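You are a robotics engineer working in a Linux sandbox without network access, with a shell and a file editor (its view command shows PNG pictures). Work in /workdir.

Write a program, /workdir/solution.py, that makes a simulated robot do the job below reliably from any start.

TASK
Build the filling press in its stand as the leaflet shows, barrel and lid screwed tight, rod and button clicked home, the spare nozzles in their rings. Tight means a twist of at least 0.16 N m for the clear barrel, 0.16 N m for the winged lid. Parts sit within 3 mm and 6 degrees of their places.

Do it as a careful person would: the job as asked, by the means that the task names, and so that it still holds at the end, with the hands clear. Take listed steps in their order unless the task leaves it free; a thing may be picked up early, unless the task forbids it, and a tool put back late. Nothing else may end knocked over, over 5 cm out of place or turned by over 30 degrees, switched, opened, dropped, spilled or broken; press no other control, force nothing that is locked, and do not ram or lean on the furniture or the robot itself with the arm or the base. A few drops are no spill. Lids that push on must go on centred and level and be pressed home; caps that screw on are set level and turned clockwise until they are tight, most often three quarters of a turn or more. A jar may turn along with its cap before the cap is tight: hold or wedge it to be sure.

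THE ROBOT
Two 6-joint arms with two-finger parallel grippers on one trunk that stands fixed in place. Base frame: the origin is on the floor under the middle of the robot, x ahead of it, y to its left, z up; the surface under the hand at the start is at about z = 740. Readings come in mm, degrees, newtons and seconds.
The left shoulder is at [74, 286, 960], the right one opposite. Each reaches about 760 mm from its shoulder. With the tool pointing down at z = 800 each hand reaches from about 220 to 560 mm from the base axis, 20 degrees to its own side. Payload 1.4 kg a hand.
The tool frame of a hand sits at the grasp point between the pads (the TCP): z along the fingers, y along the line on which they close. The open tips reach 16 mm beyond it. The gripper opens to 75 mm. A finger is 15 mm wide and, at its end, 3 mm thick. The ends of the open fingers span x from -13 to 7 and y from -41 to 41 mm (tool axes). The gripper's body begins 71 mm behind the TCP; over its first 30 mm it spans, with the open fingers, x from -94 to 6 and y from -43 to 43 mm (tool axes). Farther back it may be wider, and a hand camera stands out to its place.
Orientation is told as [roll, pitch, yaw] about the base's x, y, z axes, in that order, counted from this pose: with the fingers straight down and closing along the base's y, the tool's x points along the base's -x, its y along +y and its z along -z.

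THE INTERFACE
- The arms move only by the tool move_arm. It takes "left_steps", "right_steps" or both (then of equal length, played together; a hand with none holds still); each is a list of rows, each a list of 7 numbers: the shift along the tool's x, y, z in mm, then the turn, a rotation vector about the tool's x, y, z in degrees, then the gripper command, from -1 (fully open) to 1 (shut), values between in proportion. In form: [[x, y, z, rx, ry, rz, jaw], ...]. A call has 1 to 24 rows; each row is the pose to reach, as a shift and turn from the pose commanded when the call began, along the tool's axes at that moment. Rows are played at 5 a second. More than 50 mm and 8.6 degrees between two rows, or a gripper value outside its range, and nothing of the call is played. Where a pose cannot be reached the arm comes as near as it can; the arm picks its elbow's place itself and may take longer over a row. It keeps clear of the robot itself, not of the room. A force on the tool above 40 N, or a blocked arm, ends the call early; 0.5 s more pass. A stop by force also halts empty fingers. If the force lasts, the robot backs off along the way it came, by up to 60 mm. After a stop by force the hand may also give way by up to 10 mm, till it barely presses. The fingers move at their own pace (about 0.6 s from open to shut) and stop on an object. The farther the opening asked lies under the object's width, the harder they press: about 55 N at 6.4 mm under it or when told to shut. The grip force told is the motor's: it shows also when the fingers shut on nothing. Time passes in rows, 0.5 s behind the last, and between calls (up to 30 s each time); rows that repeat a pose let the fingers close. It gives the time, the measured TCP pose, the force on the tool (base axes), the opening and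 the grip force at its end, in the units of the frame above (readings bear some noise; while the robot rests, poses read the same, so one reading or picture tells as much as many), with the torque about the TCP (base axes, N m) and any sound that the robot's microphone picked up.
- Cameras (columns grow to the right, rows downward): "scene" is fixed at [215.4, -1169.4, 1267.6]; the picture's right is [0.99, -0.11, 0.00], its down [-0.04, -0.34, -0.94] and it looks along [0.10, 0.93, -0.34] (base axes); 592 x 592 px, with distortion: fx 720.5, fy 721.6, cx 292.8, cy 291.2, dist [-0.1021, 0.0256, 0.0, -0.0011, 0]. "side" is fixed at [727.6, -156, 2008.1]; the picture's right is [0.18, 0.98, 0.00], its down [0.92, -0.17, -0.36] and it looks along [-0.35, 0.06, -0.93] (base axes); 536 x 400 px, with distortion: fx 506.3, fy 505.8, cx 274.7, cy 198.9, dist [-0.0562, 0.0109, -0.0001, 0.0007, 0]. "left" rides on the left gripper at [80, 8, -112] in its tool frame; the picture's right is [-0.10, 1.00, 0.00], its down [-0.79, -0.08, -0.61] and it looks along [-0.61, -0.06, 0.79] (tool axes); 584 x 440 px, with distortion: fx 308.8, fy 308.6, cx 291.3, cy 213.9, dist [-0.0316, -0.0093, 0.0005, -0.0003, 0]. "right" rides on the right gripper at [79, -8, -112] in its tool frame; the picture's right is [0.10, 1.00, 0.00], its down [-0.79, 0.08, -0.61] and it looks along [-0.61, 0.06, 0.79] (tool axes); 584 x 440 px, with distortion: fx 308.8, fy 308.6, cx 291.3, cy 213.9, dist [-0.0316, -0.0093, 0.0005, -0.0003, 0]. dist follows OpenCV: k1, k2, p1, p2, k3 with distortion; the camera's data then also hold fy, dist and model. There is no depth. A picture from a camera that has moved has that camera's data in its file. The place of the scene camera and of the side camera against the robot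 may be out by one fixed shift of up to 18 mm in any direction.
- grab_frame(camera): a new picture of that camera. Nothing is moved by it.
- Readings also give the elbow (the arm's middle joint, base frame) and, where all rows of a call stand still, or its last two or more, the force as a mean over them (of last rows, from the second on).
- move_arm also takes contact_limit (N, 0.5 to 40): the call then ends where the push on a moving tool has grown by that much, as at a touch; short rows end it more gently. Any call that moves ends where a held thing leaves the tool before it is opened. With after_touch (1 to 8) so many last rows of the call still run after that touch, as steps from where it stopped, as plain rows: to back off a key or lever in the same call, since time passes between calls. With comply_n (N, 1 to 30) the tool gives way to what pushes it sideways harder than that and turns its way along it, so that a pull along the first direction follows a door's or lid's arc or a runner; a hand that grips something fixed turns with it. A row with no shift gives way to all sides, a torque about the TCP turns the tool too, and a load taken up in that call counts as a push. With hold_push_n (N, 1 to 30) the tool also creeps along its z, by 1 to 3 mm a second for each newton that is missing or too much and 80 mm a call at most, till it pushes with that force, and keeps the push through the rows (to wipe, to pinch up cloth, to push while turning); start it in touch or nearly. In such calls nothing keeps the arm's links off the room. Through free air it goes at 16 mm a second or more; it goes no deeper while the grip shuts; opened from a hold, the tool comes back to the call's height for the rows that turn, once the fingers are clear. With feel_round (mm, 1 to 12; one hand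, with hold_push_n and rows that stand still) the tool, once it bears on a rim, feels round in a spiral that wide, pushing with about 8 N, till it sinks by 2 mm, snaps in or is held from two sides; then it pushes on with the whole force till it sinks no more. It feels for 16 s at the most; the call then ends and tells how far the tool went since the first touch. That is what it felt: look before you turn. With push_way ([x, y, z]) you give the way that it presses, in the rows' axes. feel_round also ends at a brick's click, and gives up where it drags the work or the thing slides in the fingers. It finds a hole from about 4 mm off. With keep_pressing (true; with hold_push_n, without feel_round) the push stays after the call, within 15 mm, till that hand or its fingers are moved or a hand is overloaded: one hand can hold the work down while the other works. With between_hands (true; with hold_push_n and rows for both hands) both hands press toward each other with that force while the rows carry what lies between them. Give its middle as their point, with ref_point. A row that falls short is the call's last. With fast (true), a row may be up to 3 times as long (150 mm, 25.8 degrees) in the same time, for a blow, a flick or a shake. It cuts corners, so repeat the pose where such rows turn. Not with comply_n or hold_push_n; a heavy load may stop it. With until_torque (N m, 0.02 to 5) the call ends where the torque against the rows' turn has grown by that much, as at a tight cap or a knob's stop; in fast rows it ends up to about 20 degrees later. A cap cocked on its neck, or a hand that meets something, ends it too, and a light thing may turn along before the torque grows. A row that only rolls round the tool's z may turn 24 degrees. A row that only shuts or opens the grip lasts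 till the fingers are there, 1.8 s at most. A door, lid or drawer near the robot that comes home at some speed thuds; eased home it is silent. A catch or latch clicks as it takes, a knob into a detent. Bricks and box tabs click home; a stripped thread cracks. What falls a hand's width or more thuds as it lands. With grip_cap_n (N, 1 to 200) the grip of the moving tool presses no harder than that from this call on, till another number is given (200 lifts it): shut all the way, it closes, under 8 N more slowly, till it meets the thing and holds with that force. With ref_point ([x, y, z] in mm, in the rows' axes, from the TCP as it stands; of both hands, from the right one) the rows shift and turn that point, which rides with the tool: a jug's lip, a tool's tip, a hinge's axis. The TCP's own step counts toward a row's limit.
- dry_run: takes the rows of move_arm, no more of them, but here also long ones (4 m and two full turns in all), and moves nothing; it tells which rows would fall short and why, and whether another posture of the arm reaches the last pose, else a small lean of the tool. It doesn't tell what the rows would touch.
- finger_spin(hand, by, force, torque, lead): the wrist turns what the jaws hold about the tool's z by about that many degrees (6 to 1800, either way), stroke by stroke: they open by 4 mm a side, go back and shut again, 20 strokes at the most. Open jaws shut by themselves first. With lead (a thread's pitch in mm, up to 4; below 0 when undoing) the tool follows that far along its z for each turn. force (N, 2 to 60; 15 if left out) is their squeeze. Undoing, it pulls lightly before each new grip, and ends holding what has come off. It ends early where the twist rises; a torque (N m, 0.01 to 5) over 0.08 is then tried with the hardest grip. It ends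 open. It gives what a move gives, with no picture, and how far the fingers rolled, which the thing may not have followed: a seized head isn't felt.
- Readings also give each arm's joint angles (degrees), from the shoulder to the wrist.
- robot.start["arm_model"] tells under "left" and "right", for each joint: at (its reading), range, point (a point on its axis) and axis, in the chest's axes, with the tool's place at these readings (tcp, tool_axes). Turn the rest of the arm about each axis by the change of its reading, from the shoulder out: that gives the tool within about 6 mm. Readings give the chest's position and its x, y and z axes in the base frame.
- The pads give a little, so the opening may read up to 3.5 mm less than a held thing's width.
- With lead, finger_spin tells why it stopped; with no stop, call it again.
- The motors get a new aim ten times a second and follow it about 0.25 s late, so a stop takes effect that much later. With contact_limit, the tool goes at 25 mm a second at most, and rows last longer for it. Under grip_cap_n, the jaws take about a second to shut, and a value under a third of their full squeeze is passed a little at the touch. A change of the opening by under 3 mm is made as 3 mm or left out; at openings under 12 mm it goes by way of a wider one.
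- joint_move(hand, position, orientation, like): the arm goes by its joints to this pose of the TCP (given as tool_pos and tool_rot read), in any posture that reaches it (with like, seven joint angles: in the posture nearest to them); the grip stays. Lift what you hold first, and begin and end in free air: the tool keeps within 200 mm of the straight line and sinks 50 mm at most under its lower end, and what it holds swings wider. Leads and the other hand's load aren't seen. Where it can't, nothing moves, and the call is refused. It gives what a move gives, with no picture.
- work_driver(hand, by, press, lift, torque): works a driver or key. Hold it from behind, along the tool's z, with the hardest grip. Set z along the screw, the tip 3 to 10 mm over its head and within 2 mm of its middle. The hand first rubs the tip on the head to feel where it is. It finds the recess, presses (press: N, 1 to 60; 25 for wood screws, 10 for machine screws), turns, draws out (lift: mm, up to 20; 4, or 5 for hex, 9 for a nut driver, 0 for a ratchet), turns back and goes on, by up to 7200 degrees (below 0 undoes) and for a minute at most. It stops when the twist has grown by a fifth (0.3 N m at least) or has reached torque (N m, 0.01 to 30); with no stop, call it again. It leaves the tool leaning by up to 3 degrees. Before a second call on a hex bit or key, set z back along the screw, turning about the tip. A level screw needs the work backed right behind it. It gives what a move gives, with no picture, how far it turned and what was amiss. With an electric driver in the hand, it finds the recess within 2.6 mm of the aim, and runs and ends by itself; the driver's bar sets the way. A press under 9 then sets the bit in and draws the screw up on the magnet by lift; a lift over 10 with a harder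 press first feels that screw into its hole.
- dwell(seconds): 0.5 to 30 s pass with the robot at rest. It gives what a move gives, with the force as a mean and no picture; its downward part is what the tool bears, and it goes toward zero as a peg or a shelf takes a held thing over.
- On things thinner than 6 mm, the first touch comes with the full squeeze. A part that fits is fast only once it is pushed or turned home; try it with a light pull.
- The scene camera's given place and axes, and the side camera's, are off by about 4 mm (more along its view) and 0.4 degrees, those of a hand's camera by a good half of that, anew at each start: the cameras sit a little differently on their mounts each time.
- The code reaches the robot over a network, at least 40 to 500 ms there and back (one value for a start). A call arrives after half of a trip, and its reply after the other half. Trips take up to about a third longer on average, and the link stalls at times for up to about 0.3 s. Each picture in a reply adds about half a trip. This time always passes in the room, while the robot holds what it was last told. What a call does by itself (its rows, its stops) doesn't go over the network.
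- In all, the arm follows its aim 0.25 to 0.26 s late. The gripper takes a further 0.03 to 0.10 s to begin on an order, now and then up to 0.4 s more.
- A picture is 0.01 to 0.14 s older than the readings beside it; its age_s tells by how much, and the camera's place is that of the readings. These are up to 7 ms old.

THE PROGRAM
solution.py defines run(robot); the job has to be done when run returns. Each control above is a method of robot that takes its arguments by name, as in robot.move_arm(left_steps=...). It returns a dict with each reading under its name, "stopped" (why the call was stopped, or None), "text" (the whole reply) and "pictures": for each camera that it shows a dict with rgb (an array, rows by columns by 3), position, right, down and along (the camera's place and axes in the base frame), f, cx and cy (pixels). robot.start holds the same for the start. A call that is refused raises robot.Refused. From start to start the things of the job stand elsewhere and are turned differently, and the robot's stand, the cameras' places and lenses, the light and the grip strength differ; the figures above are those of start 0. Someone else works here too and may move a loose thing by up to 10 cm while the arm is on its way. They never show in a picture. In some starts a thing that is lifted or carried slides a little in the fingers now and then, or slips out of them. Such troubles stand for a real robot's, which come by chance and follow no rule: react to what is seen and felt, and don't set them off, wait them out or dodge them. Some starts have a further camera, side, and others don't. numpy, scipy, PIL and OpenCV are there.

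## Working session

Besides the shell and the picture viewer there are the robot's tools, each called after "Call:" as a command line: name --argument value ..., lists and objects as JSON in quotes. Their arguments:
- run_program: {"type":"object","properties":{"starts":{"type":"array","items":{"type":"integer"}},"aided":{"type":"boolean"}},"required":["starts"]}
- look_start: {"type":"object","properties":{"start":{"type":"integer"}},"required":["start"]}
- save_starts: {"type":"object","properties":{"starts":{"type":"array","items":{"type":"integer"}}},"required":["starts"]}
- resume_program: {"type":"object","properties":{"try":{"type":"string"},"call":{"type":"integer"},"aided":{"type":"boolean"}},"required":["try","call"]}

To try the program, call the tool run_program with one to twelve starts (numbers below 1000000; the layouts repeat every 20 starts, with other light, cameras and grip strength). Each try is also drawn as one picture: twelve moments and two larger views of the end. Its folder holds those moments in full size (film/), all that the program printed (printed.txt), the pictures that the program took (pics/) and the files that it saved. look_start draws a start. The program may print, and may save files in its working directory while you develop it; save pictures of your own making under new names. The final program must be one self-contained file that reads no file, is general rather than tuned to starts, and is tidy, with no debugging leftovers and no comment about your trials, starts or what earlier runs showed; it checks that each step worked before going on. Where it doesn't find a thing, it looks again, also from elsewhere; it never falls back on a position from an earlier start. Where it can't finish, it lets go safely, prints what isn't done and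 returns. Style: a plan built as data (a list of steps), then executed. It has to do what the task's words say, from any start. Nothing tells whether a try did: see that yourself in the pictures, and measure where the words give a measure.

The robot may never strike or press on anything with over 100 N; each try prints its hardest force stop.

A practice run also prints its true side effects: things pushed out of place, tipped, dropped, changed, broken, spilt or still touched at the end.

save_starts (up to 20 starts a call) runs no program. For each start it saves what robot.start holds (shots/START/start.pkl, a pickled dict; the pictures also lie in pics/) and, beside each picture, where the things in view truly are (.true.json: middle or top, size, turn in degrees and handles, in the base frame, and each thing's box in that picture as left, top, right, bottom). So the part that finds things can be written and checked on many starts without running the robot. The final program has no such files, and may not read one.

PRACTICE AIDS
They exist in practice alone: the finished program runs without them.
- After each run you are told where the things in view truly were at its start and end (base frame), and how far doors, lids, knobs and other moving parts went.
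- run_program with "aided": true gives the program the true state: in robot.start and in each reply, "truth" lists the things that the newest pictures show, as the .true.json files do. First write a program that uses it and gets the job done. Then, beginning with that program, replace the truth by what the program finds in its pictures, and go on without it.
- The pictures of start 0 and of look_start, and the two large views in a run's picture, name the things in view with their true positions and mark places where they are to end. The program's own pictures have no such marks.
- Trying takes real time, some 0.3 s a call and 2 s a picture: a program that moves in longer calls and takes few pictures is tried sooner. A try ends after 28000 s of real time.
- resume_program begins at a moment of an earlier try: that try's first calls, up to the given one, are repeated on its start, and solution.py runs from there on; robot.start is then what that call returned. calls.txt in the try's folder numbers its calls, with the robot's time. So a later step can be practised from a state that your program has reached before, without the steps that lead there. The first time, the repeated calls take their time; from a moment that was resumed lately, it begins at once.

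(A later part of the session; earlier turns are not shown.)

Call:
run_program --starts '[62,67,70,72,74,78]' --aided true

```text
start 62: the program ran to its end; ended at 1123 s after 628 calls; force stops 0; side effects: fp barrel on the floor; picture: runs/061_start62/film.png
truly, at the start (base frame, mm): press stand middle [477.0, -115.0, 765.0], turned -90.0 degrees; nozzle ring middle [382.0, -239.0, 747.0], turned 82.0 degrees; pink nozzle middle [347.0, 40.0, 759.0], turned 14.0 degrees; yellow nozzle middle [215.0, 86.0, 750.0], turned 124.0 degrees; green nozzle middle [347.0, 175.0, 759.0], turned -47.0 degrees; piston middle [437.0, 70.0, 751.0], turned -75.0 degrees; clear barrel middle [357.0, -118.0, 760.0], turned 148.0 degrees; plunger rod middle [279.0, -31.0, 798.0], turned -84.0 degrees; winged lid middle [233.0, -320.0, 751.0], turned -61.0 degrees; thumb button middle [577.0, -86.0, 752.0], turned -132.0 degrees; drying block middle [273.0, 35.0, 756.0], turned -84.0 degrees; green felt pen middle [347.0, 314.0, 758.0], turned -90.0 degrees; pen rest middle [347.0, 309.0, 749.0], turned -90.0 degrees; crank handle middle [247.0, 360.0, 756.0], turned -90.0 degrees; thumb nut middle [422.0, 320.0, 747.0], turned -90.0 degrees; purple pen holder middle [490.0, 315.0, 782.0], turned -90.0 degrees
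truly, at the end (base frame, mm): press stand middle [477.0, -115.0, 765.0], turned -90.0 degrees; nozzle ring middle [477.0, -75.0, 791.0], turned 149.0 degrees; pink nozzle middle [476.0, -176.0, 779.0], turned -76.0 degrees; yellow nozzle middle [478.0, -76.0, 782.0], turned -16.0 degrees; green nozzle middle [476.0, -134.0, 779.0], turned -59.0 degrees; piston middle [437.0, 70.0, 751.0], turned -75.0 degrees; clear barrel middle [828.0, -704.0, 21.0], turned -172.0 degrees; plunger rod middle [279.0, -31.0, 798.0], turned -84.0 degrees; winged lid middle [233.0, -320.0, 751.0], turned -61.0 degrees; thumb button middle [577.0, -86.0, 752.0], turned -132.0 degrees; rubber chuck middle [247.0, 425.0, 750.0], turned -90.0 degrees; crank handle middle [247.0, 360.0, 756.0], turned -90.0 degrees; small wheel middle [327.0, 425.0, 754.0], turned -90.0 degrees; drive wheel middle [302.0, 520.0, 753.0], turned -90.0 degrees; white boiled egg middle [252.0, 605.0, 773.0], turned -90.0 degrees; green felt pen middle [347.0, 314.0, 758.0], turned -90.0 degrees
green nozzle: the right arm did not get there: INJECTED green nozzle from 52
pink nozzle: the right arm did not get there: INJECTED pink nozzle from 60
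barrel: the left arm did not get there: INJECTED barrel from 41
barrel: the barrel is nowhere to be seen
barrel: the barrel is nowhere to be seen
CRASH SystemExit('same trouble again')
calls 628 real 701 cpu 123 MB 466

start 67: the program ran to its end; ended at 766 s after 516 calls; force stops 0; side effects: fp barrel on the floor; picture: runs/061_start67/film.png
truly, at the start (base frame, mm): press stand middle [540.0, -41.0, 765.0], turned 82.0 degrees; nozzle ring middle [530.0, 126.0, 747.0], turned -179.0 degrees; pink nozzle middle [500.0, 228.0, 759.0], turned -43.0 degrees; yellow nozzle middle [251.0, -53.0, 759.0], turned 158.0 degrees; green nozzle middle [421.0, 137.0, 759.0], turned 19.0 degrees; piston middle [431.0, -222.0, 751.0], turned 18.0 degrees; clear barrel middle [306.0, -106.0, 761.0], turned -174.0 degrees; plunger rod middle [315.0, -29.0, 798.0], turned -96.0 degrees; winged lid middle [511.0, -209.0, 751.0], turned -91.0 degrees; thumb button middle [425.0, -17.0, 752.0], turned 64.0 degrees; drying block middle [321.0, 37.0, 756.0], turned -96.0 degrees; green felt pen middle [397.0, 364.0, 758.0], turned -90.0 degrees; pen rest middle [397.0, 359.0, 749.0], turned -90.0 degrees; crank handle middle [297.0, 410.0, 756.0], turned -90.0 degrees; thumb nut middle [472.0, 370.0, 747.0], turned -90.0 degrees; purple pen holder middle [540.0, 365.0, 782.0], turned -90.0 degrees
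truly, at the end (base frame, mm): press stand middle [540.0, -41.0, 765.0], turned 82.0 degrees; nozzle ring middle [534.0, -81.0, 791.0], turned 142.0 degrees; pink nozzle middle [547.0, 19.0, 779.0], turned -156.0 degrees; yellow nozzle middle [533.0, -80.0, 782.0], turned -82.0 degrees; green nozzle middle [542.0, -22.0, 779.0], turned 13.0 degrees; piston middle [431.0, -222.0, 751.0], turned 18.0 degrees; clear barrel middle [-227.0, -741.0, 21.0], turned -110.0 degrees; plunger rod middle [315.0, -29.0, 798.0], turned -96.0 degrees; winged lid middle [511.0, -209.0, 751.0], turned -90.0 degrees; thumb button middle [426.0, -18.0, 752.0], turned 64.0 degrees; crank handle middle [297.0, 410.0, 756.0], turned -90.0 degrees; rubber chuck middle [297.0, 475.0, 750.0], turned -90.0 degrees; small wheel middle [377.0, 475.0, 754.0], turned -90.0 degrees; drive wheel middle [352.0, 570.0, 753.0], turned -90.0 degrees; green felt pen middle [397.0, 364.0, 758.0], turned -90.0 degrees; pen rest middle [397.0, 359.0, 749.0], turned -90.0 degrees
yellow nozzle: the right arm did not get there: INJECTED yellow nozzle from 132
barrel: the right arm did not get there: INJECTED barrel from 95
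barrel: the barrel is nowhere to be seen
barrel: the barrel is nowhere to be seen
CRASH SystemExit('same trouble again')
calls 516 real 570 cpu 108 MB 467

start 70: the program ran to its end; ended at 2097 s after 1100 calls; force stops 0; side effects: none; picture: runs/061_start70/film.png
truly, at the start (base frame, mm): press stand middle [531.0, 39.0, 765.0], turned -86.0 degrees; nozzle ring middle [587.0, 298.0, 747.0], turned 51.0 degrees; pink nozzle middle [351.0, 48.0, 759.0], turned -86.0 degrees; yellow nozzle middle [423.0, 222.0, 759.0], turned -130.0 degrees; green nozzle middle [427.0, 72.0, 759.0], turned -26.0 degrees; piston middle [642.0, -173.0, 751.0], turned -58.0 degrees; clear barrel middle [512.0, -134.0, 760.0], turned 81.0 degrees; plunger rod middle [354.0, 144.0, 798.0], turned -94.0 degrees; winged lid middle [379.0, -122.0, 751.0], turned -132.0 degrees; thumb button middle [624.0, 83.0, 752.0], turned 87.0 degrees; drying block middle [358.0, 210.0, 756.0], turned -94.0 degrees; green felt pen middle [447.0, 464.0, 758.0], turned -90.0 degrees; pen rest middle [447.0, 459.0, 749.0], turned -90.0 degrees
truly, at the end (base frame, mm): press stand middle [530.0, 39.0, 765.0], turned -87.0 degrees; nozzle ring middle [528.0, 79.0, 791.0], turned -30.0 degrees; pink nozzle middle [534.0, -21.0, 779.0], turned -82.0 degrees; yellow nozzle middle [528.0, 78.0, 782.0], turned -161.0 degrees; green nozzle middle [531.0, 20.0, 779.0], turned -35.0 degrees; piston middle [527.0, 79.0, 812.0], turned -50.0 degrees; clear barrel middle [528.0, 79.0, 837.0], turned -149.0 degrees; plunger rod middle [527.0, 79.0, 867.0], turned -89.0 degrees; winged lid middle [528.0, 79.0, 888.0], turned -87.0 degrees; thumb button middle [527.0, 79.0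, 924.0], turned 121.0 degrees; crank handle middle [347.0, 510.0, 756.0], turned -90.0 degrees; rubber chuck middle [347.0, 575.0, 750.0], turned -90.0 degrees; green felt pen middle [447.0, 464.0, 758.0], turned -90.0 degrees; pen rest middle [447.0, 459.0, 749.0], turned -90.0 degrees; small wheel middle [427.0, 575.0, 754.0], turned -90.0 degrees; drying block middle [357.0, 210.0, 756.0], turned -94.0 degrees
ring: the left arm did not get there: INJECTED ring from 97
barrel: the right arm did not get there: INJECTED barrel from 64
lid: the left arm did not get there: INJECTED lid from 117
rod: the left arm did not get there: INJECTED rod from 125
The filling press is built.
calls 1100 real 1329 cpu 140 MB 459

start 72: the program ran to its end; ended at 2849 s after 1737 calls; force stops 1, the hardest at 40 N; side effects: none; picture: runs/061_start72/film.png
truly, at the start (base frame, mm): press stand middle [474.0, 155.0, 765.0], turned 99.0 degrees; nozzle ring middle [404.0, -3.0, 747.0], turned -180.0 degrees; pink nozzle middle [477.0, 315.0, 759.0], turned 123.0 degrees; yellow nozzle middle [204.0, 314.0, 759.0], turned 15.0 degrees; green nozzle middle [476.0, 25.0, 759.0], turned 12.0 degrees; piston middle [290.0, 2.0, 751.0], turned 128.0 degrees; clear barrel middle [422.0, -139.0, 760.0], turned 109.0 degrees; plunger rod middle [272.0, 90.0, 798.0], turned -101.0 degrees; winged lid middle [309.0, -156.0, 751.0], turned -137.0 degrees; thumb button middle [285.0, 338.0, 752.0], turned -11.0 degrees; drying block middle [285.0, 155.0, 756.0], turned -101.0 degrees; green felt pen middle [347.0, 464.0, 758.0], turned -90.0 degrees; pen rest middle [347.0, 459.0, 749.0], turned -90.0 degrees; thumb nut middle [422.0, 470.0, 747.0], turned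 -90.0 degrees; purple pen holder middle [490.0, 465.0, 782.0], turned -90.0 degrees; crank handle middle [247.0, 510.0, 756.0], turned -90.0 degrees
truly, at the end (base frame, mm): press stand middle [474.0, 156.0, 765.0], turned 98.0 degrees; nozzle ring middle [479.0, 117.0, 791.0], turned 158.0 degrees; pink nozzle middle [465.0, 216.0, 779.0], turned 67.0 degrees; yellow nozzle middle [480.0, 117.0, 782.0], turned 169.0 degrees; green nozzle middle [471.0, 174.0, 779.0], turned 32.0 degrees; piston middle [479.0, 117.0, 812.0], turned -132.0 degrees; clear barrel middle [479.0, 117.0, 837.0], turned 8.0 degrees; plunger rod middle [479.0, 117.0, 867.0], turned 155.0 degrees; winged lid middle [479.0, 117.0, 888.0], turned -79.0 degrees; thumb button middle [479.0, 117.0, 924.0], turned -124.0 degrees; crank handle middle [247.0, 510.0, 756.0], turned -90.0 degrees; green felt pen middle [347.0, 464.0, 758.0], turned -90.0 degrees; pen rest middle [347.0, 459.0, 749.0], turned -90.0 degrees; rubber chuck middle [247.0, 575.0, 750.0], turned -90.0 degrees; small wheel middle [327.0, 575.0, 754.0], turned -90.0 degrees; thumb nut middle [422.0, 470.0, 747.0], turned -90.0 degrees
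yellow nozzle: the left arm did not get there: INJECTED yellow nozzle from 107
barrel: the right arm did not get there: INJECTED barrel from 85
rod: the left arm did not get there: INJECTED rod from 126
rod: the right arm did not get there: stopped in row 4 (right hand): the held thing left the tool; the commanded pose is now the measured one
rod: the rod does not click
rod: the fingers missed the rod
rod: the right arm did not get there: stopped in row 4 (right hand): the force on the tool passed its limit at 40 N (the readings are from after the stop); the commanded pose is now the measured one
The filling press is built.
calls 1737 real 1618 cpu 262 MB 461

start 74: the program ran to its end; ended at 1933 s after 1032 calls; force stops 0; side effects: none; picture: runs/061_start74/film.png
truly, at the start (base frame, mm): press stand middle [529.0, -6.0, 765.0], turned 89.0 degrees; nozzle ring middle [531.0, 152.0, 747.0], turned -128.0 degrees; pink nozzle middle [312.0, 2.0, 759.0], turned 171.0 degrees; yellow nozzle middle [483.0, 302.0, 759.0], turned 21.0 degrees; green nozzle middle [482.0, 244.0, 759.0], turned 88.0 degrees; piston middle [423.0, 25.0, 751.0], turned 27.0 degrees; clear barrel middle [254.0, -114.0, 760.0], turned -162.0 degrees; plunger rod middle [317.0, 120.0, 798.0], turned -92.0 degrees; winged lid middle [566.0, -193.0, 751.0], turned 27.0 degrees; thumb button middle [440.0, -103.0, 752.0], turned -85.0 degrees; drying block middle [319.0, 186.0, 756.0], turned -92.0 degrees; green felt pen middle [397.0, 464.0, 758.0], turned -90.0 degrees; pen rest middle [397.0, 459.0, 749.0], turned -90.0 degrees; leaflet middle [709.0, 92.0, 873.0], turned -85.0 degrees; thumb nut middle [472.0, 470.0, 747.0], turned -90.0 degrees; crank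 handle middle [297.0, 510.0, 756.0], turned -90.0 degrees
truly, at the end (base frame, mm): press stand middle [529.0, -6.0, 765.0], turned 89.0 degrees; nozzle ring middle [529.0, -46.0, 791.0], turned -153.0 degrees; pink nozzle middle [529.0, 54.0, 779.0], turned 170.0 degrees; yellow nozzle middle [530.0, -46.0, 782.0], turned -48.0 degrees; green nozzle middle [529.0, 13.0, 779.0], turned 46.0 degrees; piston middle [528.0, -47.0, 812.0], turned 10.0 degrees; clear barrel middle [529.0, -46.0, 837.0], turned -168.0 degrees; plunger rod middle [284.0, -99.0, 746.0], turned -135.0 degrees; winged lid middle [488.0, -194.0, 751.0], turned 5.0 degrees; thumb button middle [440.0, -105.0, 752.0], turned -87.0 degrees; crank handle middle [297.0, 510.0, 756.0], turned -90.0 degrees; green felt pen middle [397.0, 464.0, 758.0], turned -90.0 degrees; rubber chuck middle [297.0, 575.0, 750.0], turned -90.0 degrees; pen rest middle [397.0, 459.0, 749.0], turned -90.0 degrees; small wheel middle [377.0, 575.0, 754.0], turned -90.0 degrees; drying block middle [318.0, 185.0, 756.0], turned -92.0 degrees
barrel: the right arm did not get there: INJECTED barrel from 44
lid: the right arm did not get there: INJECTED lid from 136
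rod: the right arm did not get there: INJECTED rod from 142
rod: the fingers did not get round the rod
rod: the fingers did not get round the rod
rod: the fingers did not get round the rod
rod: the fingers did not get round the rod
CRASH SystemExit('same trouble again')
calls 1032 real 1198 cpu 137 MB 457

start 78: the program ran to its end; ended at 858 s after 509 calls; force stops 0; side effects: fp barrel on the floor; picture: runs/061_start78/film.png
truly, at the start (base frame, mm): press stand middle [550.0, -68.0, 765.0], turned -93.0 degrees; nozzle ring middle [558.0, 182.0, 747.0], turned 162.0 degrees; pink nozzle middle [270.0, -7.0, 759.0], turned 97.0 degrees; yellow nozzle middle [507.0, 100.0, 759.0], turned -175.0 degrees; green nozzle middle [389.0, 220.0, 759.0], turned -54.0 degrees; piston middle [428.0, -77.0, 751.0], turned 142.0 degrees; clear barrel middle [436.0, -178.0, 760.0], turned 130.0 degrees; plunger rod middle [321.0, 99.0, 798.0], turned -90.0 degrees; winged lid middle [389.0, 22.0, 751.0], turned -3.0 degrees; thumb button middle [444.0, 330.0, 752.0], turned 174.0 degrees; crank handle middle [297.0, 510.0, 756.0], turned -90.0 degrees; green felt pen middle [397.0, 464.0, 758.0], turned -90.0 degrees; rubber chuck middle [297.0, 575.0, 750.0], turned -90.0 degrees; pen rest middle [397.0, 459.0, 749.0], turned -90.0 degrees; small wheel middle [377.0, 575.0, 754.0], turned -90.0 degrees; thumb nut middle [472.0, 470.0, 747.0], turned -90.0 degrees
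truly, at the end (base frame, mm): press stand middle [550.0, -68.0, 765.0], turned -93.0 degrees; nozzle ring middle [551.0, -28.0, 791.0], turned 87.0 degrees; pink nozzle middle [546.0, -129.0, 779.0], turned 68.0 degrees; yellow nozzle middle [552.0, -27.0, 782.0], turned -125.0 degrees; green nozzle middle [548.0, -87.0, 779.0], turned -63.0 degrees; piston middle [428.0, -76.0, 751.0], turned 142.0 degrees; clear barrel middle [372.0, -361.0, 21.0], turned -98.0 degrees; plunger rod middle [320.0, 99.0, 798.0], turned -90.0 degrees; winged lid middle [389.0, 22.0, 751.0], turned -3.0 degrees; thumb button middle [444.0, 330.0, 752.0], turned 174.0 degrees; crank handle middle [297.0, 510.0, 756.0], turned -90.0 degrees; green felt pen middle [397.0, 464.0, 758.0], turned -90.0 degrees; rubber chuck middle [297.0, 575.0, 750.0], turned -90.0 degrees; pen rest middle [397.0, 459.0, 749.0], turned -90.0 degrees; small wheel middle [377.0, 575.0, 754.0], turned -90.0 degrees; thumb nut middle [472.0, 470.0, 747.0], turned -90.0 degrees
green nozzle: the left arm did not get there: INJECTED green nozzle from 94
barrel: the left arm did not get there: INJECTED barrel from 87
barrel: the barrel is nowhere to be seen
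barrel: the barrel is nowhere to be seen
CRASH SystemExit('same trouble again')
calls 509 real 582 cpu 112 MB 471
```

```bash
cd /workdir && ls && ls src && wc -l src/* && cat mk.sh && cat lg.sh
```

```text
bak
dev.py
dry.npy
e47.py
e48.py
e49.py
e50.py
e51.py
e52.py
e53.py
e54.py
e55.py
e56.py
e57.py
e58.py
ed.py
final.py
kin.py
lay.py
lg.sh
lib0.py
lib1.py
lib2.py
log.txt
meas.py
mk.sh
montage.py
o1.txt
o2.txt
pics
runs
sfm.py
shots
showv.py
solution.py
src
start0
surv.py
t1.py
t10.py
t11.py
t12.py
t13.py
t14.py
t15.py
t16.py
t17.py
t18.py
t19.py
t2.py
t20.py
t21.py
t22.py
t23.py
t24.py
t25.py
t26.py
t27.py
t28.py
t29.py
t3.py
t30.py
t31.py
t32.py
t33.py
t34.py
t35.py
t36.py
t37.py
t38.py
t39.py
t4.py
t40.py
t41.py
t42.py
t43.py
t44.py
t45.py
t46.py
t47.py
t48.py
t49.py
t5.py
t50.py
t51.py
t52.py
t53.py
t54.py
t55.py
t56.py
t57.py
t58.py
t59.py
t6.py
t60.py
t61.py
t62.py
t63.py
t64.py
t7.py
t8.py
t9.py
v
x_aided.py
x_drop.py
x_drop2.py
x_e1.py
x_fric.py
x_job.py
x_resume.py
x_run.py
x_survey.py
a_geometry.py
b_shapes.py
c_views.py
d_parts.py
e_calibration.py
f_arm.py
g_space.py
h_find.py
i_scene.py
j_job.py
   194 src/a_geometry.py
   175 src/b_shapes.py
   173 src/c_views.py
   106 src/d_parts.py
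   196 src/e_calibration.py
   161 src/f_arm.py
   363 src/g_space.py
   147 src/h_find.py
   290 src/i_scene.py
   603 src/j_job.py
  2408 total
#!/bin/bash
cat /workdir/src/[a-y]_*.py "$@" > /workdir/solution.py
#!/bin/bash
# lg.sh run from to
awk -v a=$2 -v b=$3 '$1+0>=a && $1+0<=b' runs/$1/log.txt | sed -e 's/array//g' -e 's/  */ /g' -e 's/\[ /[/g' -e 's/ \]/]/g' -e 's/\.0\([],]\)/\1/g' | cut -c1-${4:-150}
```

```bash
cd /workdir && cat src/j_job.py
```

```text
# ---------------------------------------------------------------- the job

@dataclass
class Seat:
    """A part's place in the stand's frame, and heights counted from that place."""
    x: float
    z: float
    above: float         # where the part is brought to first
    rims: tuple          # where it may catch on its way down
    rests: float         # where it comes to rest, or is let go if it drops
    drops: bool = False  # whether it falls the rest of the way
    cap: bool = False    # whether it goes over what is there, not into it
    turn: float = 0.0    # how far it is turned from its place as it is put on
    trial: bool = False  # whether it only goes on to try the thread; it first feels how high the rim is


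THREAD, MM_PER_DEGREE = 6.0, 3 / 360
SEATS = {"green nozzle": Seat(RING_XS["green nozzle"], 20, above=38, rims=(), rests=1, drops=True),
         "pink nozzle": Seat(RING_XS["pink nozzle"], 20, above=38, rims=(), rests=1, drops=True),
         "ring": Seat(POCKET_X, 44, above=32, rims=(6,), rests=0),
         "yellow nozzle": Seat(POCKET_X, 23, above=50, rims=(), rests=17, drops=True),
         "barrel": Seat(POCKET_X, 47, above=38, rims=(12,), rests=THREAD),
         "piston": Seat(POCKET_X, 61, above=106, rims=(86,), rests=77, drops=True),
         "rod": Seat(POCKET_X, 72.7, above=86, rims=(11,), rests=1.5),
         "lid": Seat(POCKET_X, 136, above=56, rims=(33, 23, 11), rests=THREAD, cap=True, turn=3),
         "button": Seat(POCKET_X, 171, above=30, rims=(9.5,), rests=1.5, cap=True)}
LID_TRIAL = replace(SEATS["lid"], above=42, rims=(11,), trial=True)

PLAN = [("set_in", "green nozzle"),
        ("set_in", "pink nozzle"),
        ("set_in", "ring"),
        ("set_in", "yellow nozzle"),
        ("screw_tight", "barrel"),
        ("try_thread", "lid"),
        ("set_in", "piston"),
        ("click_home", "rod"),
        ("screw_tight", "lid"),
        ("click_home", "button")]
TURNING_OVER = [("turn_over", "barrel"), ("screw_tight", "barrel"), ("try_thread", "lid")]

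ATTEMPTS = 8
LIGHT_PUSH, FIRM_PUSH = 3.0, 5.0
TURNING_PUSH = 8.0  # keeps the ring flat in its pocket
MOST_DRIFT = 6.0    # how far a part that sinks deep into the barrel may draw it aside
SEARCHES = ((3, 0.7, 0), (5, 1.2, 1.5), (3, 1.5, 4))  # lean, sideways force and radius of each round of feeling for a hole
CLICK_PUSHES = (6, 10, 14, 17, 20, 24)
RISING_TWIST, TIGHT_TWIST = 0.3, 0.5  # as the joints show them, with 0.1 to 0.25 of friction
STALL = 0.35                          # how much twist beyond tight, summed over readings in a row, makes sure of it
LAST_TURN = 70.0                      # how far before the thread's end the firm grip takes over
THREAD_TURN, THREAD_DOUBT = 735.0, 40.0  # how far a tight part is turned back till it comes free
TRIAL_TURNS = (30, -15)               # a thread that has taken lets go only after it has been turned in and out again


class Job(Scene):
    """Takes the parts and fits them."""

    def __init__(self, robot):
        super().__init__(robot)
        self.to_do = list(PLAN)

    @property
    def holder(self):
        return next((arm for arm in self.arms.values() if arm.load), None)

    # ------------------------------------------------------------ taking and putting down

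    def allowed(self, grasp):
        if clearance(stack([grasp.tool]), hand_balls(grasp.opening), TRUNK, floor=0)[0] > 50:
            return True
        self.make_way(grasp.arm)
        return grasp.arm.may_descend(grasp.tool, grasp.rise, grasp.opening)

    def choose_carry(self, thing, goal):
        """A grasp, if there is any, and the site to carry the part to."""
        for _ in range(4):
            grasp, destination = self.space.next_carry(thing, goal)
            if not grasp:
                break
            if self.allowed(grasp):
                return grasp, destination
            self.space.failures.append(grasp)
        return next(filter(self.allowed, self.space.loose_grasps(thing)[:100]), None), None

    def reach_over(self, grasp):
        """Brings the open hand above the grasp and takes a picture. The grasp counts as failed till the fingers hold the part."""
        self.space.failures.append(grasp)
        grasp.arm.opening = grasp.opening
        return self.look_at_close(grasp.arm, grasp.tool.shifted(Z * grasp.rise))

    def close_on(self, thing, pose, grasp):
        arm, tool = grasp.arm, pose * grasp.pose
        for up, tolerance in ((grasp.rise, 6), (20, 3), (0, 1.3)):
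            if up < grasp.rise or length((arm.tool.pos - tool.pos)[:2]) > tolerance:
                arm.settle_at(tool.shifted(Z * up), tolerance)
                if length(arm.tool.pos - tool.pos - Z * up) > tolerance + 4:
                    log("  off", up, tool.step_to(arm.tool), arm.exerted(arm.tool.pos)[:3], arm.aim - arm.q)
                    raise Trouble(f"the fingers did not get round the {thing.name}")
        before = tool.step_to(arm.tool)[:3] #DEV
        arm.grip(thing.force)
        log("  grip", before, tool.step_to(arm.tool)[:3], arm.width)
        held = arm.tool.inverse * pose
        held = held.shifted(-Y * held(Z * grasp.pose(GRIP_POINT)[2])[1])
        arm.load, thing.pose = Load(thing, grasp.hold, held, held), None
        if not arm.holding:
            raise Trouble(f"the fingers missed the {thing.name}")
        self.space.failures.pop()

    def take(self, thing, goal):
        """Picks the part up and gives the site to carry it to: the goal, a place for a new grasp, or None for any free spot."""
        for _ in range(8):
            grasp, destination = self.choose_carry(thing, goal)
            if not grasp:
                self.drag(thing)
                continue
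            log("take", thing.name, grasp.arm.side, "tilt", round(bearing([abs(grasp.pose.axis[2]), grasp.pose.rot[2, 0] * -1])), grasp.hold.fingertips, grasp.hold.from_below, thing.pose.pos,
                "to goal" if destination is goal else destination and ("relay", destination.pose.pos, upright(destination.pose)))
            thing.pose = grasp.site.pose
            pose = self.measure_loose(thing, self.reach_over(grasp))
            if not pose or length((pose.pos - grasp.site.pose.pos)[:2]) > 7:
                self.space.failures.pop()
            elif grasp.arm.reaches(pose * grasp.pose):
                self.close_on(thing, pose, grasp)
                grasp.arm.move_to(grasp.arm.tool.shifted((pose.axis if upright(pose) else Z) * grasp.site.rise))
                self.measure_load(grasp.arm, grasp.arm.look())
                return destination
        raise Trouble(f"the {thing.name} is never where it was seen")

    def measure_loose(self, thing, view):
        """The pose of a loose part as the view shows it; if it doesn't, the part is looked for and None is given."""
        pose = self.measure(thing, view, FAINT_MATCH if thing.confirmed else GOOD_MATCH)
        thing.confirmed = False
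        if not pose:
            self.locate(thing, thing.pose.pos)
        return pose

    def drag(self, thing):
        """Draws a part that the fingers cannot get round to a better place, with the shut fingertips resting on it."""
        choice = self.space.best_drag(thing)
        if not choice:
            raise Trouble(f"the {thing.name} lies where no hand can get at it")
        (arm, tool, shift), planned = choice, thing.pose
        log("drag", thing.name, arm.side, tool.pos, round(angle_between(tool.axis, -Z)), shift)
        arm.opening = 0.0
        pose = self.measure_loose(thing, self.look_at_close(arm, tool.shifted(Z * 35)))
        if pose:
            tool = tool.shifted(pose.pos - planned.pos)
            arm.settle_at(tool.shifted(Z * 8), 2)
            arm.move_to(tool.shifted(-Z * 8), pace=3)
            start = arm.loaded_tool()
            arm.play([arm.pressing_aim(start.shifted(shift * k), start(FINGERTIP) + shift * k, -Z * FIRM_PUSH) for k in np.linspace(0, 1, 20)])
            log("  dragged", tool.step_to(start)[:3], start.step_to(arm.loaded_tool())[:3], SPY.tr(thing.name))
            arm.move_to(arm.tool.shifted(Z * 35))
            thing.pose = thing.pose.shifted(shift)
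            self.locate(thing, thing.pose.pos)

    def let_go(self, arm, site):
        load = arm.load
        load.thing.pose, arm.load = arm.tool * load.pose, None
        arm.open_to(site.opening(load.hold))
        arm.move_to(arm.tool.shifted(Z * max(site.rise, load.hold.rise)))

    def put_down(self, arm, site=None):
        """Sets the load on the table, at the site if the hand can get there."""
        thing = arm.load.thing
        if not site or np.isinf(self.space.placing(arm, site)[1]):
            sites = [] if arm.load.hold.loose else self.space.waysides(thing)
            site = min(sites, key=lambda s: self.space.placing(arm, s)[1], default=None)
            if not site or np.isinf(self.space.placing(arm, site)[1]):
                return self.let_down(arm)
        self.measure_load(arm, self.look_at_close(arm, self.space.placing(arm, site)[0].shifted(Z * 30)))
        tool = nearest_placing(arm, site)
        arm.move_to(tool.shifted(Z * 6))
        arm.move_to(tool.shifted(-Z * 2), pace=4)
        log("  put down", tool.step_to(arm.tool))
        self.let_go(arm, site)
        thing.pose = settled(thing, thing.pose)

    def let_down(self, arm):
        """Lets the load go just over the table, and looks how it has come to rest."""
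        thing, tool = arm.load.thing, self.space.letting_down(arm)
        if not tool:
            raise Trouble(f"there is no place to put the {thing.name} down")
        log("  let down", tool.pos, round(angle_between(tool.axis, -Z)), "lean", round(angle_between((tool * arm.load.pose).axis, Z)))
        self.travel(arm, tool.shifted(Z * 30))
        arm.settle_at(tool, 2)
        self.let_go(arm, Site(tool))
        self.locate(thing, thing.pose.pos)

    def reverse(self, thing):
        """Puts the held part down and from now on takes its other end for the top."""
        thing.top_known = True
        self.put_down(self.holder)
        thing.pose = end_for_end(thing.shape, thing.pose)

    def fetch(self, thing, goal):
        """Ends with the part in a hand, in a grasp that suits the goal."""
        for _ in range(6):
            destination = goal if self.holder else self.take(thing, goal)
            if destination is goal and self.suits(self.holder, goal):
                return self.holder
            self.put_down(self.holder, destination if destination is not goal else None)
        raise Trouble(f"no grasp on the {thing.name} suits its seat")

    def suits(self, arm, goal):
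        load = arm.load
        fingertips = load.pose.inverse([(-5, 0, 15), (7, 0, 15)])[:, 2].min()
        too_low = load.thing.stands_well and fingertips < load.hold.fingertips - 3
        return not too_low and not load.hold.loose and np.isfinite(self.space.placing(arm, goal)[1])

    # ------------------------------------------------------------ bringing a part into its hole

    def site(self, thing, seat, height, rise):
        touching = [self.stand] + [other for other, place in self.seated.items() if place.pos[0] == seat.x]
        return Site(self.stand.pose * Pose([seat.x, 0, seat.z + height]), rise, tuple(touching), play=20 if seat.rests == THREAD else 12,
                    lean_effort=3 if thing.shape is BARREL else 1.5, turn_step=60 if thing.shape is RING else 15)

    def entry(self, thing, seat):
        """The site at which the hand is lowest while it brings the part."""
        site = self.site(thing, seat, seat.rests, seat.above - seat.rests)
        if seat is SEATS["lid"]:  # the thread is two turns long, so the wings end as they begin: best along the stand
            return replace(site, askew_effort=14)
        return replace(site, swing=TRIAL_TURNS) if seat.trial else site

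    def note_seated(self, thing, height):
        """Notes that the part is in its hole, so far above its seat."""
        seat, pose = SEATS[thing.name], thing.pose or self.holder.tool * self.holder.load.pose
        self.seated[thing] = self.brought[thing] = Pose([seat.x, 0, seat.z + height], turn_z(pose.yaw - self.stand.pose.yaw))
        thing.pose = thing.pose and self.stand.pose * self.seated[thing]

    def height(self, thing):
        return self.seated[thing].pos[2] - SEATS[thing.name].z

    def insert(self, thing, seat):
        """Brings the part into its hole, where the hand still holds it, and gives the height that it gets down to."""
        for ahead in (0, 2.5, -2.5, 0, 5, -5):
            site = self.entry(thing, seat)
            arm = self.fetch(thing, site)
            tool = self.space.placing(arm, site)[0].shifted(Z * site.rise)
            view = self.look_at_close(arm, tool) if length(tool.step_to(arm.tool)) > 8 else arm.look()
            self.measure_load(arm, view)
            place = self.measure_stand(view) * Pose([seat.x, 0, seat.z])
            if not self.suits(arm, self.entry(thing, seat)):
                continue
            tool = nearest_placing(arm, replace(site, pose=place * Pose(rot=turn_z(seat.turn))))
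            height = self.lower(arm, seat, place, tool.shifted(np.cross(tool.rot[:, 1], Z) * ahead))
            if height is not None:
                return height
            arm.play([arm.q])
            arm.move_to(tool.shifted(Z * seat.above))
        raise Trouble(f"the {thing.name} does not go into its hole")

    def lower(self, arm, seat, place, tool):
        """Lowers the load past each rim; tool is the pose that has it seated. Gives the height it gets to, or None if it sticks."""
        def height():
            return (place.inverse * arm.loaded_tool() * arm.load.pose).pos[2]

        def touch(pose, rim):
            arm.settle_at(pose.shifted(Z * (rim + 5)))
            report(arm, place, "over")
            arm.move_to(pose.shifted(Z * (rim - 5)), pace=3)
            report(arm, place, "touch")

        arm.settle_at(tool.shifted(Z * (seat.above - 6)), 1.5)
        if seat.trial:
            beside = tool.shifted(np.cross(tool.rot[:, 1], Z) * 10)
            touch(beside, seat.rims[0])
            tool, place = (pose.shifted(Z * (height() - seat.rims[0])) for pose in (tool, place))
            arm.move_to(beside.shifted(Z * (seat.rims[0] + 12)))

        def gets_below(level):
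            """Feels for the hole for as long as the load stands above this height."""
            for search in SEARCHES:
                if height() > level:
                    self.feel(arm, tool.shifted(Z * (height() - 2)), place(Z * (height() - 2)), seat, *search)
                    report(arm, place, "rocked")
            return height() < level

        for rim, below in zip(seat.rims, (*seat.rims[1:], seat.rests)):
            level = rim - min(3.5, (rim - below) / 2)
            if height() > level:
                touch(tool, rim)
            if height() > rim + 6 or not gets_below(level):
                return None
        if seat.rims:
            tool = tool.shifted(np.clip(arm.loaded_tool().pos - tool.pos, -2, 2) * [1, 1, 0])
< truncated lines 286-301 >
...behind the rim."""
        angles = np.arange(0, 541, 30)
        push = np.clip(MOST_DRIFT / arm.drift(tool, point), LIGHT_PUSH / 2, LIGHT_PUSH) if seat.drops else LIGHT_PUSH
        aims = []
        for angle, share in zip(angles, np.minimum(1, np.minimum(angles, angles[-1] - angles) / 90)):
            way = turn_z(angle + (90 if seat.cap else -90))[:, 0] * share
            rocked = tool.turned_about(point, rotation(turn_z(angle)[:, 0] * lean * share)).shifted(way * radius)
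            aims.append(arm.pressing_aim(rocked, point, way * drag - Z * push * min(1, (angle + 30) / 90)))
        arm.play(aims)

    def push(self, arm, *forces):
        """Presses the load straight down where it is, with one force after the other."""
        part = arm.loaded_tool() * arm.load.pose
        tool = arm.loaded_tool().turned_about(part.pos, turn_onto(part.axis, Z))
        arm.press([arm.pressing_aim(tool, part.pos, -Z * force) for force in np.repeat(forces, 2)])

    # ------------------------------------------------------------ parts that are in their holes

    def take_seated(self, thing, turn, firm=True):
        """Grips a part that is in its hole, so that as much as can be of this clockwise turn is in reach."""
        for _ in range(6):
            site = replace(self.site(thing, SEATS[thing.name], 0, 40), pose=thing.pose)
            grasp = self.space.best_stroke(thing, site, turn, firm)
            if not grasp:
                break
            log("  stroke", grasp.arm.side, round(angle_between(grasp.pose.axis, -Z)), grasp.hold.fingertips)
            view = self.reach_over(grasp)
            pose = thing.shape is LID and not self.lean and self.measure(thing, view, GOOD_MATCH, turn=45)
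            if pose:
                self.note_seated(thing, self.height(thing) + wrap(pose.yaw - site.pose.yaw) * MM_PER_DEGREE)
            else:
                stand = self.measure_stand(view, may_lean=SEATS[thing.name].rests == THREAD)
                pose = stand * self.seated[thing]
            pose = Pose(pose.pos, turn_z(pose.yaw))
            if abs(wrap(pose.yaw - site.pose.yaw)) > 8:
                self.space.failures.pop()
            elif grasp.arm.reaches(pose * grasp.pose):
                self.close_on(thing, stand * self.place(thing) if self.lean else pose, grasp)
                if self.lean:
                    self.set_upright(grasp.arm, stand)
                return grasp.arm
        raise Trouble(f"no hand can get at the {thing.name}")

    def set_upright(self, arm, stand):
        """Lifts a leaning press by the held part, turns its ring in line with the pocket and lowers it again."""
        load, ring, seat = arm.load, self.things["ring"], SEATS["ring"]
        place = stand * Pose([seat.x, 0, seat.z])
        arm.settle_at((stand * self.seated[load.thing] * load.pose.inverse).shifted(Z * (seat.above - 6)), 2)
        view = arm.look()
        self.measure_load(arm, view)
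        hanging = arm.tool * load.pose * self.seated[load.thing].inverse * self.seated[ring]
        fit = search_shape(RING, [hanging * Pose(rot=turn_z(angle)) for angle in range(0, 60, 4)], view, (1.5, 1.5, 1, 0.5, 0.5, 3))
        log("  hanging", round(fit.match, 2), fit.count, hanging.step_to(fit.pose), SPY.tr("ring"), view=view, items=[(RING, fit.pose)])
        hanging = fit.pose if fit.match > 0.5 else hanging
        turn = (hanging.yaw - place.yaw + 10) % 60 - 10
        held = arm.tool.inverse * hanging
        arm.load = replace(load, pose=held)
        try:
            self.lower(arm, seat, place, Pose(place.pos, turn_z(hanging.yaw - turn)) * held.inverse)
        finally:
            arm.load, self.lean = load, None

    def straighten(self):
        """Sets a leaning press upright; turning it then shows that the pocket holds the ring."""
        if self.holder:
            self.put_down(self.holder)
        thing = next(self.things[name] for name in ("lid", "barrel") if self.things[name] in self.seated)
        height = self.height(thing)
        self.tighten(self.take_seated(thing, 75), warily=True)
        self.release(thing)
        self.note_seated(thing, self.height(thing) if height > 0 else 0.0)

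    def release(self, thing):
        arm, seat = self.holder, SEATS[thing.name]
        if not seat.drops:
            arm.play([arm.q])
        self.let_go(arm, self.site(thing, seat, 0, 29 if thing.shape is PISTON else 40))
        self.note_seated(thing, self.height(thing))
        return arm

    def thread_poses(self, arm, start, angles):
        axis = (start * arm.load.pose).pos
        return [start.turned_about(axis, turn_z(-angle)).shifted(-Z * angle * MM_PER_DEGREE) for angle in angles]

    def room_to_turn(self, arm, way):
        """How far the arm can turn its seated load: clockwise if way is 1, anticlockwise if it is -1."""
        thing, tools = arm.load.thing, self.thread_poses(arm, arm.loaded_tool(), way * np.arange(5, 211, 5))
        efforts = self.space.efforts(arm, thing, arm.load.hold, stack(tools), self.site(thing, SEATS[thing.name], 0, 40), spare=False)
        return 5.0 * np.cumprod(np.isfinite(efforts)).sum()

    def turn(self, arm, start, first, last, push):
        """Turns the load from one clockwise angle to another, counted from the start, and gives the twist that it then exerts."""
        thing, axis = arm.load.thing, (start * arm.load.pose).pos
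        angles = np.linspace(first, last, 4 + int(abs(last - first) / 6))[1:]
        if thing in self.seated:
            self.seated[thing] = self.seated[thing].moved([0, 0, (first - last) * MM_PER_DEGREE, 0, 0, first - last])
        arm.press([arm.pressing_aim(tool, axis, -Z * push) for tool in self.thread_poses(arm, start, angles)])
        return -arm.exerted(axis, -Z * push)[5]

    def turns_left(self, thing):
        return self.height(thing) / MM_PER_DEGREE

    def tighten(self, arm, warily):
        """Turns the seated load clockwise as far as the arm can, and tells whether it stalled."""
        thing, start, room = arm.load.thing, arm.loaded_tool(), self.room_to_turn(arm, 1)
        angle = twist = excess = 0.0
        all_ = [] #DEV
        while excess < STALL and angle < room:
            running = 0 if warily else self.turns_left(thing) - LAST_TURN
            if running < 1 and arm.load.hold.effort > 1 and angle > 0:
                break
            step = 1.5 if excess else 3 if twist > RISING_TWIST and running < 1 else np.clip(running, 6, 45)
            last = min(angle + step, room)
            twist = self.turn(arm, start, angle, last, TURNING_PUSH)
            angle, excess = last, max(excess + twist - TIGHT_TWIST, 0)
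            all_.append(twist) #DEV
        log("  turned", round(angle), "left", round(self.turns_left(thing)), np.array(all_))
        return excess >= STALL

    def lift_off(self, arm, angles):
        """Turns the load through the angles, which free it from its thread, and lifts it; the rest must stay behind."""
        self.seated.pop(arm.load.thing, None)
        for _ in range(3):
            start = arm.loaded_tool()
            for first, last in zip((0, *angles), angles):
                self.turn(arm, start, first, last, LIGHT_PUSH / 2)
            free = arm.loaded_tool()
            arm.move_to(free.shifted(Z * 35), pace=6)
            if not self.press_moved(arm.look(), [Pose(Z * 35)]):
                return
            arm.settle_at(free.shifted(Z * 10))
            arm.move_to(free, pace=3)
            self.feel(arm, free, (free * arm.load.pose).pos, SEATS["ring"], *SEARCHES[0])
            angles = TRIAL_TURNS
        raise Trouble(f"the {arm.load.thing.name} does not come off")

    def shown_seated(self, thing, view):
        expected = self.measure_stand(view, without=thing) * self.seated[thing]
        fit = search_shape(thing.shape, [expected], view, (1, 1, 1, 1, 1, 10), blockers=self.blockers(thing, expected))
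        log("  check", thing.name, round(fit.match, 2), fit.count, expected.step_to(fit.pose), view=view, items=[(thing.shape, fit.pose)])
        return fit.match > 0.5 and fit.count > 25 and length(fit.pose.pos - expected.pos) < 4 and angle_between(fit.pose.axis, Z) < 6

    def check(self, thing, arm):
        """Makes sure that the part is in its hole, if need be from other sides."""
        if self.shown_seated(thing, arm.look()):
            return
        for view in best_views(thing.pose.pos, self.overview, 3):
            if any(self.shown_seated(thing, v) for v in self.look_from([(view.side, self.calibration.tool(view.side, view.q))])):
                return
        seat, expected = self.seated.pop(thing), thing.pose
        self.locate(thing, expected.pos)
        if length(thing.pose.pos - expected.pos) > 5 or angle_between(thing.pose.axis, Z) > 6:
            raise Trouble(f"the {thing.name} was not in its seat")
        self.seated[thing], thing.pose = seat, expected

    # ------------------------------------------------------------ the steps of the plan

    def bring(self, thing):
        if thing not in self.seated:
            seat = SEATS[thing.name]
            self.insert(thing, seat)
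            self.note_seated(thing, 0.0 if seat.drops else seat.rests)

    def set_in(self, thing):
        self.bring(thing)
        self.check(thing, self.release(thing) if self.holder else min(self.arms.values(), key=lambda arm: arm.parked))

    def try_thread(self, lid):
        """The barrel's ends look alike, but the lid's thread takes on only one: on the other the lid sinks right down."""
        barrel = self.things["barrel"]
        if not barrel.top_known:
            takes = self.insert(lid, LID_TRIAL) > THREAD / 2
            log("  thread takes", takes, SPY.tr("barrel"))
            self.lift_off(self.holder, TRIAL_TURNS)
            barrel.top_known = True
            if not takes:
                self.to_do[1:1] = TURNING_OVER
        if self.holder:
            self.put_down(self.holder)

    def turn_over(self, thing):
        """Unscrews the part and reverses it."""
        thing.top_known = False
        while thing in self.seated:
            to_go = THREAD_TURN - self.turns_left(thing)
            arm = self.take_seated(thing, -to_go - THREAD_DOUBT)
            room = self.room_to_turn(arm, -1)
            if to_go + THREAD_DOUBT <= room or to_go <= THREAD_DOUBT + 1:
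                self.lift_off(arm, (-min(to_go + THREAD_DOUBT, room),))
            else:
                self.turn(arm, arm.loaded_tool(), 0, -min(room, to_go - THREAD_DOUBT), TURNING_PUSH)
                log("  undo", room, "of", to_go)
                self.release(thing)
        if self.holder:
            self.reverse(thing)

    def screw_tight(self, thing):
        """A stall before the thread's end may be the arm's own; it counts only if it comes again in a new grasp."""
        self.bring(thing)
        doubtful = False
        for _ in range(30):
            to_go = self.turns_left(thing)
            if to_go < -360:
                break
            arm = self.holder or self.take_seated(thing, max(to_go, 0) + 45, doubtful or to_go < LAST_TURN + 10)
            stalled = self.tighten(arm, doubtful)
            self.release(thing)
            left = self.turns_left(thing)
            if stalled and (left < 3 or doubtful and to_go - left < 46):
                self.note_seated(thing, 0.0)
                return self.check(thing, arm)
            doubtful = stalled
        raise Trouble(f"the {thing.name} does not get tight")

    def click_home(self, thing):
        arm = next((arm for arm in self.arms.values() if arm.clicked), None)
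        if not arm or thing not in self.seated:
            self.bring(thing)
            arm = self.holder or self.take_seated(thing, 15)
            self.press_home(arm)
            self.release(thing)
        self.note_seated(thing, 0.0)
        self.check(thing, arm)

    def press_home(self, arm):
        thing = arm.load.thing
        for force in CLICK_PUSHES:
            if not arm.clicked:
                self.push(arm, force, force, LIGHT_PUSH)
                report(arm, self.stand.pose * self.seated[thing], f"{force} N")
        if not arm.clicked:
            del self.seated[thing]
            arm.play([arm.q])
            arm.move_to(arm.tool.shifted(Z * (SEATS[thing.name].above - 40)))
            if thing.mixed_up and thing.shape is ROD:  # only one of its ends clicks
                self.reverse(thing)
            raise Trouble(f"the {thing.name} does not click")

    def recover(self):
        """Gets the hands into free air, and finds a part again that got away."""
        lost = None
        for arm in self.arms.values():
            if arm.parked and not arm.load:
                arm.take_aim()
                continue
            arm.play([arm.q] * 2)
            if arm.load and arm.load.thing in self.seated:
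                self.release(arm.load.thing)
            elif arm.load and not arm.holding:
                lost, arm.load.thing.pose, arm.load = arm.load.thing, arm.tool * arm.load.pose, None
            if not arm.load:
                arm.open_to(arm.width + 12)
            tools = [arm.tool.shifted(Z * up) for up in (50, 30, 15, 0)]
            arm.move_to(next(filter(arm.reaches, tools), arm.tool))
            arm.take_aim()
        if lost:
            self.locate(lost, lost.pose.pos)
        if self.lean:
            self.straighten()

    def carry_out(self, action, name):
        for arm in self.arms.values():
            arm.heard = ""
        for attempt in range(ATTEMPTS):
            try:
                if attempt:
                    self.recover()
                return getattr(self, action)(self.things[name])
            except (Trouble, self.robot.Refused) as trouble:
                print(f"{name}: {trouble}")
                log("TROUBLE", trouble)
        raise Trouble(f"the {name} could not be fitted")

    def work(self):
        while self.to_do:
            log("=====", *self.to_do[0])
            self.carry_out(*self.to_do[0])
            log("truth", SPY.tr(self.to_do[0][1]))
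            self.to_do.pop(0)

    def stand_clear(self):
        if self.holder and self.holder.load.thing in self.seated:
            self.release(self.holder.load.thing)
        elif self.holder:
            self.put_down(self.holder)
        for arm in self.arms.values():
            self.park(arm)


def run(robot):
    job = Job(robot)
    try:
        job.survey()
        job.work()
        print("The filling press is built.")
    except Exception as trouble:  # whatever went wrong, the hands must let go and draw back
        log(traceback.format_exc())
        print(f"Stopped: {trouble}. Not done: {', '.join(' '.join(step).replace('_', ' ') for step in job.to_do)}.")
    try:
        job.stand_clear()
    except Exception as trouble:
        log(traceback.format_exc())
        print(f"The hands could not be drawn back: {trouble}.")
```

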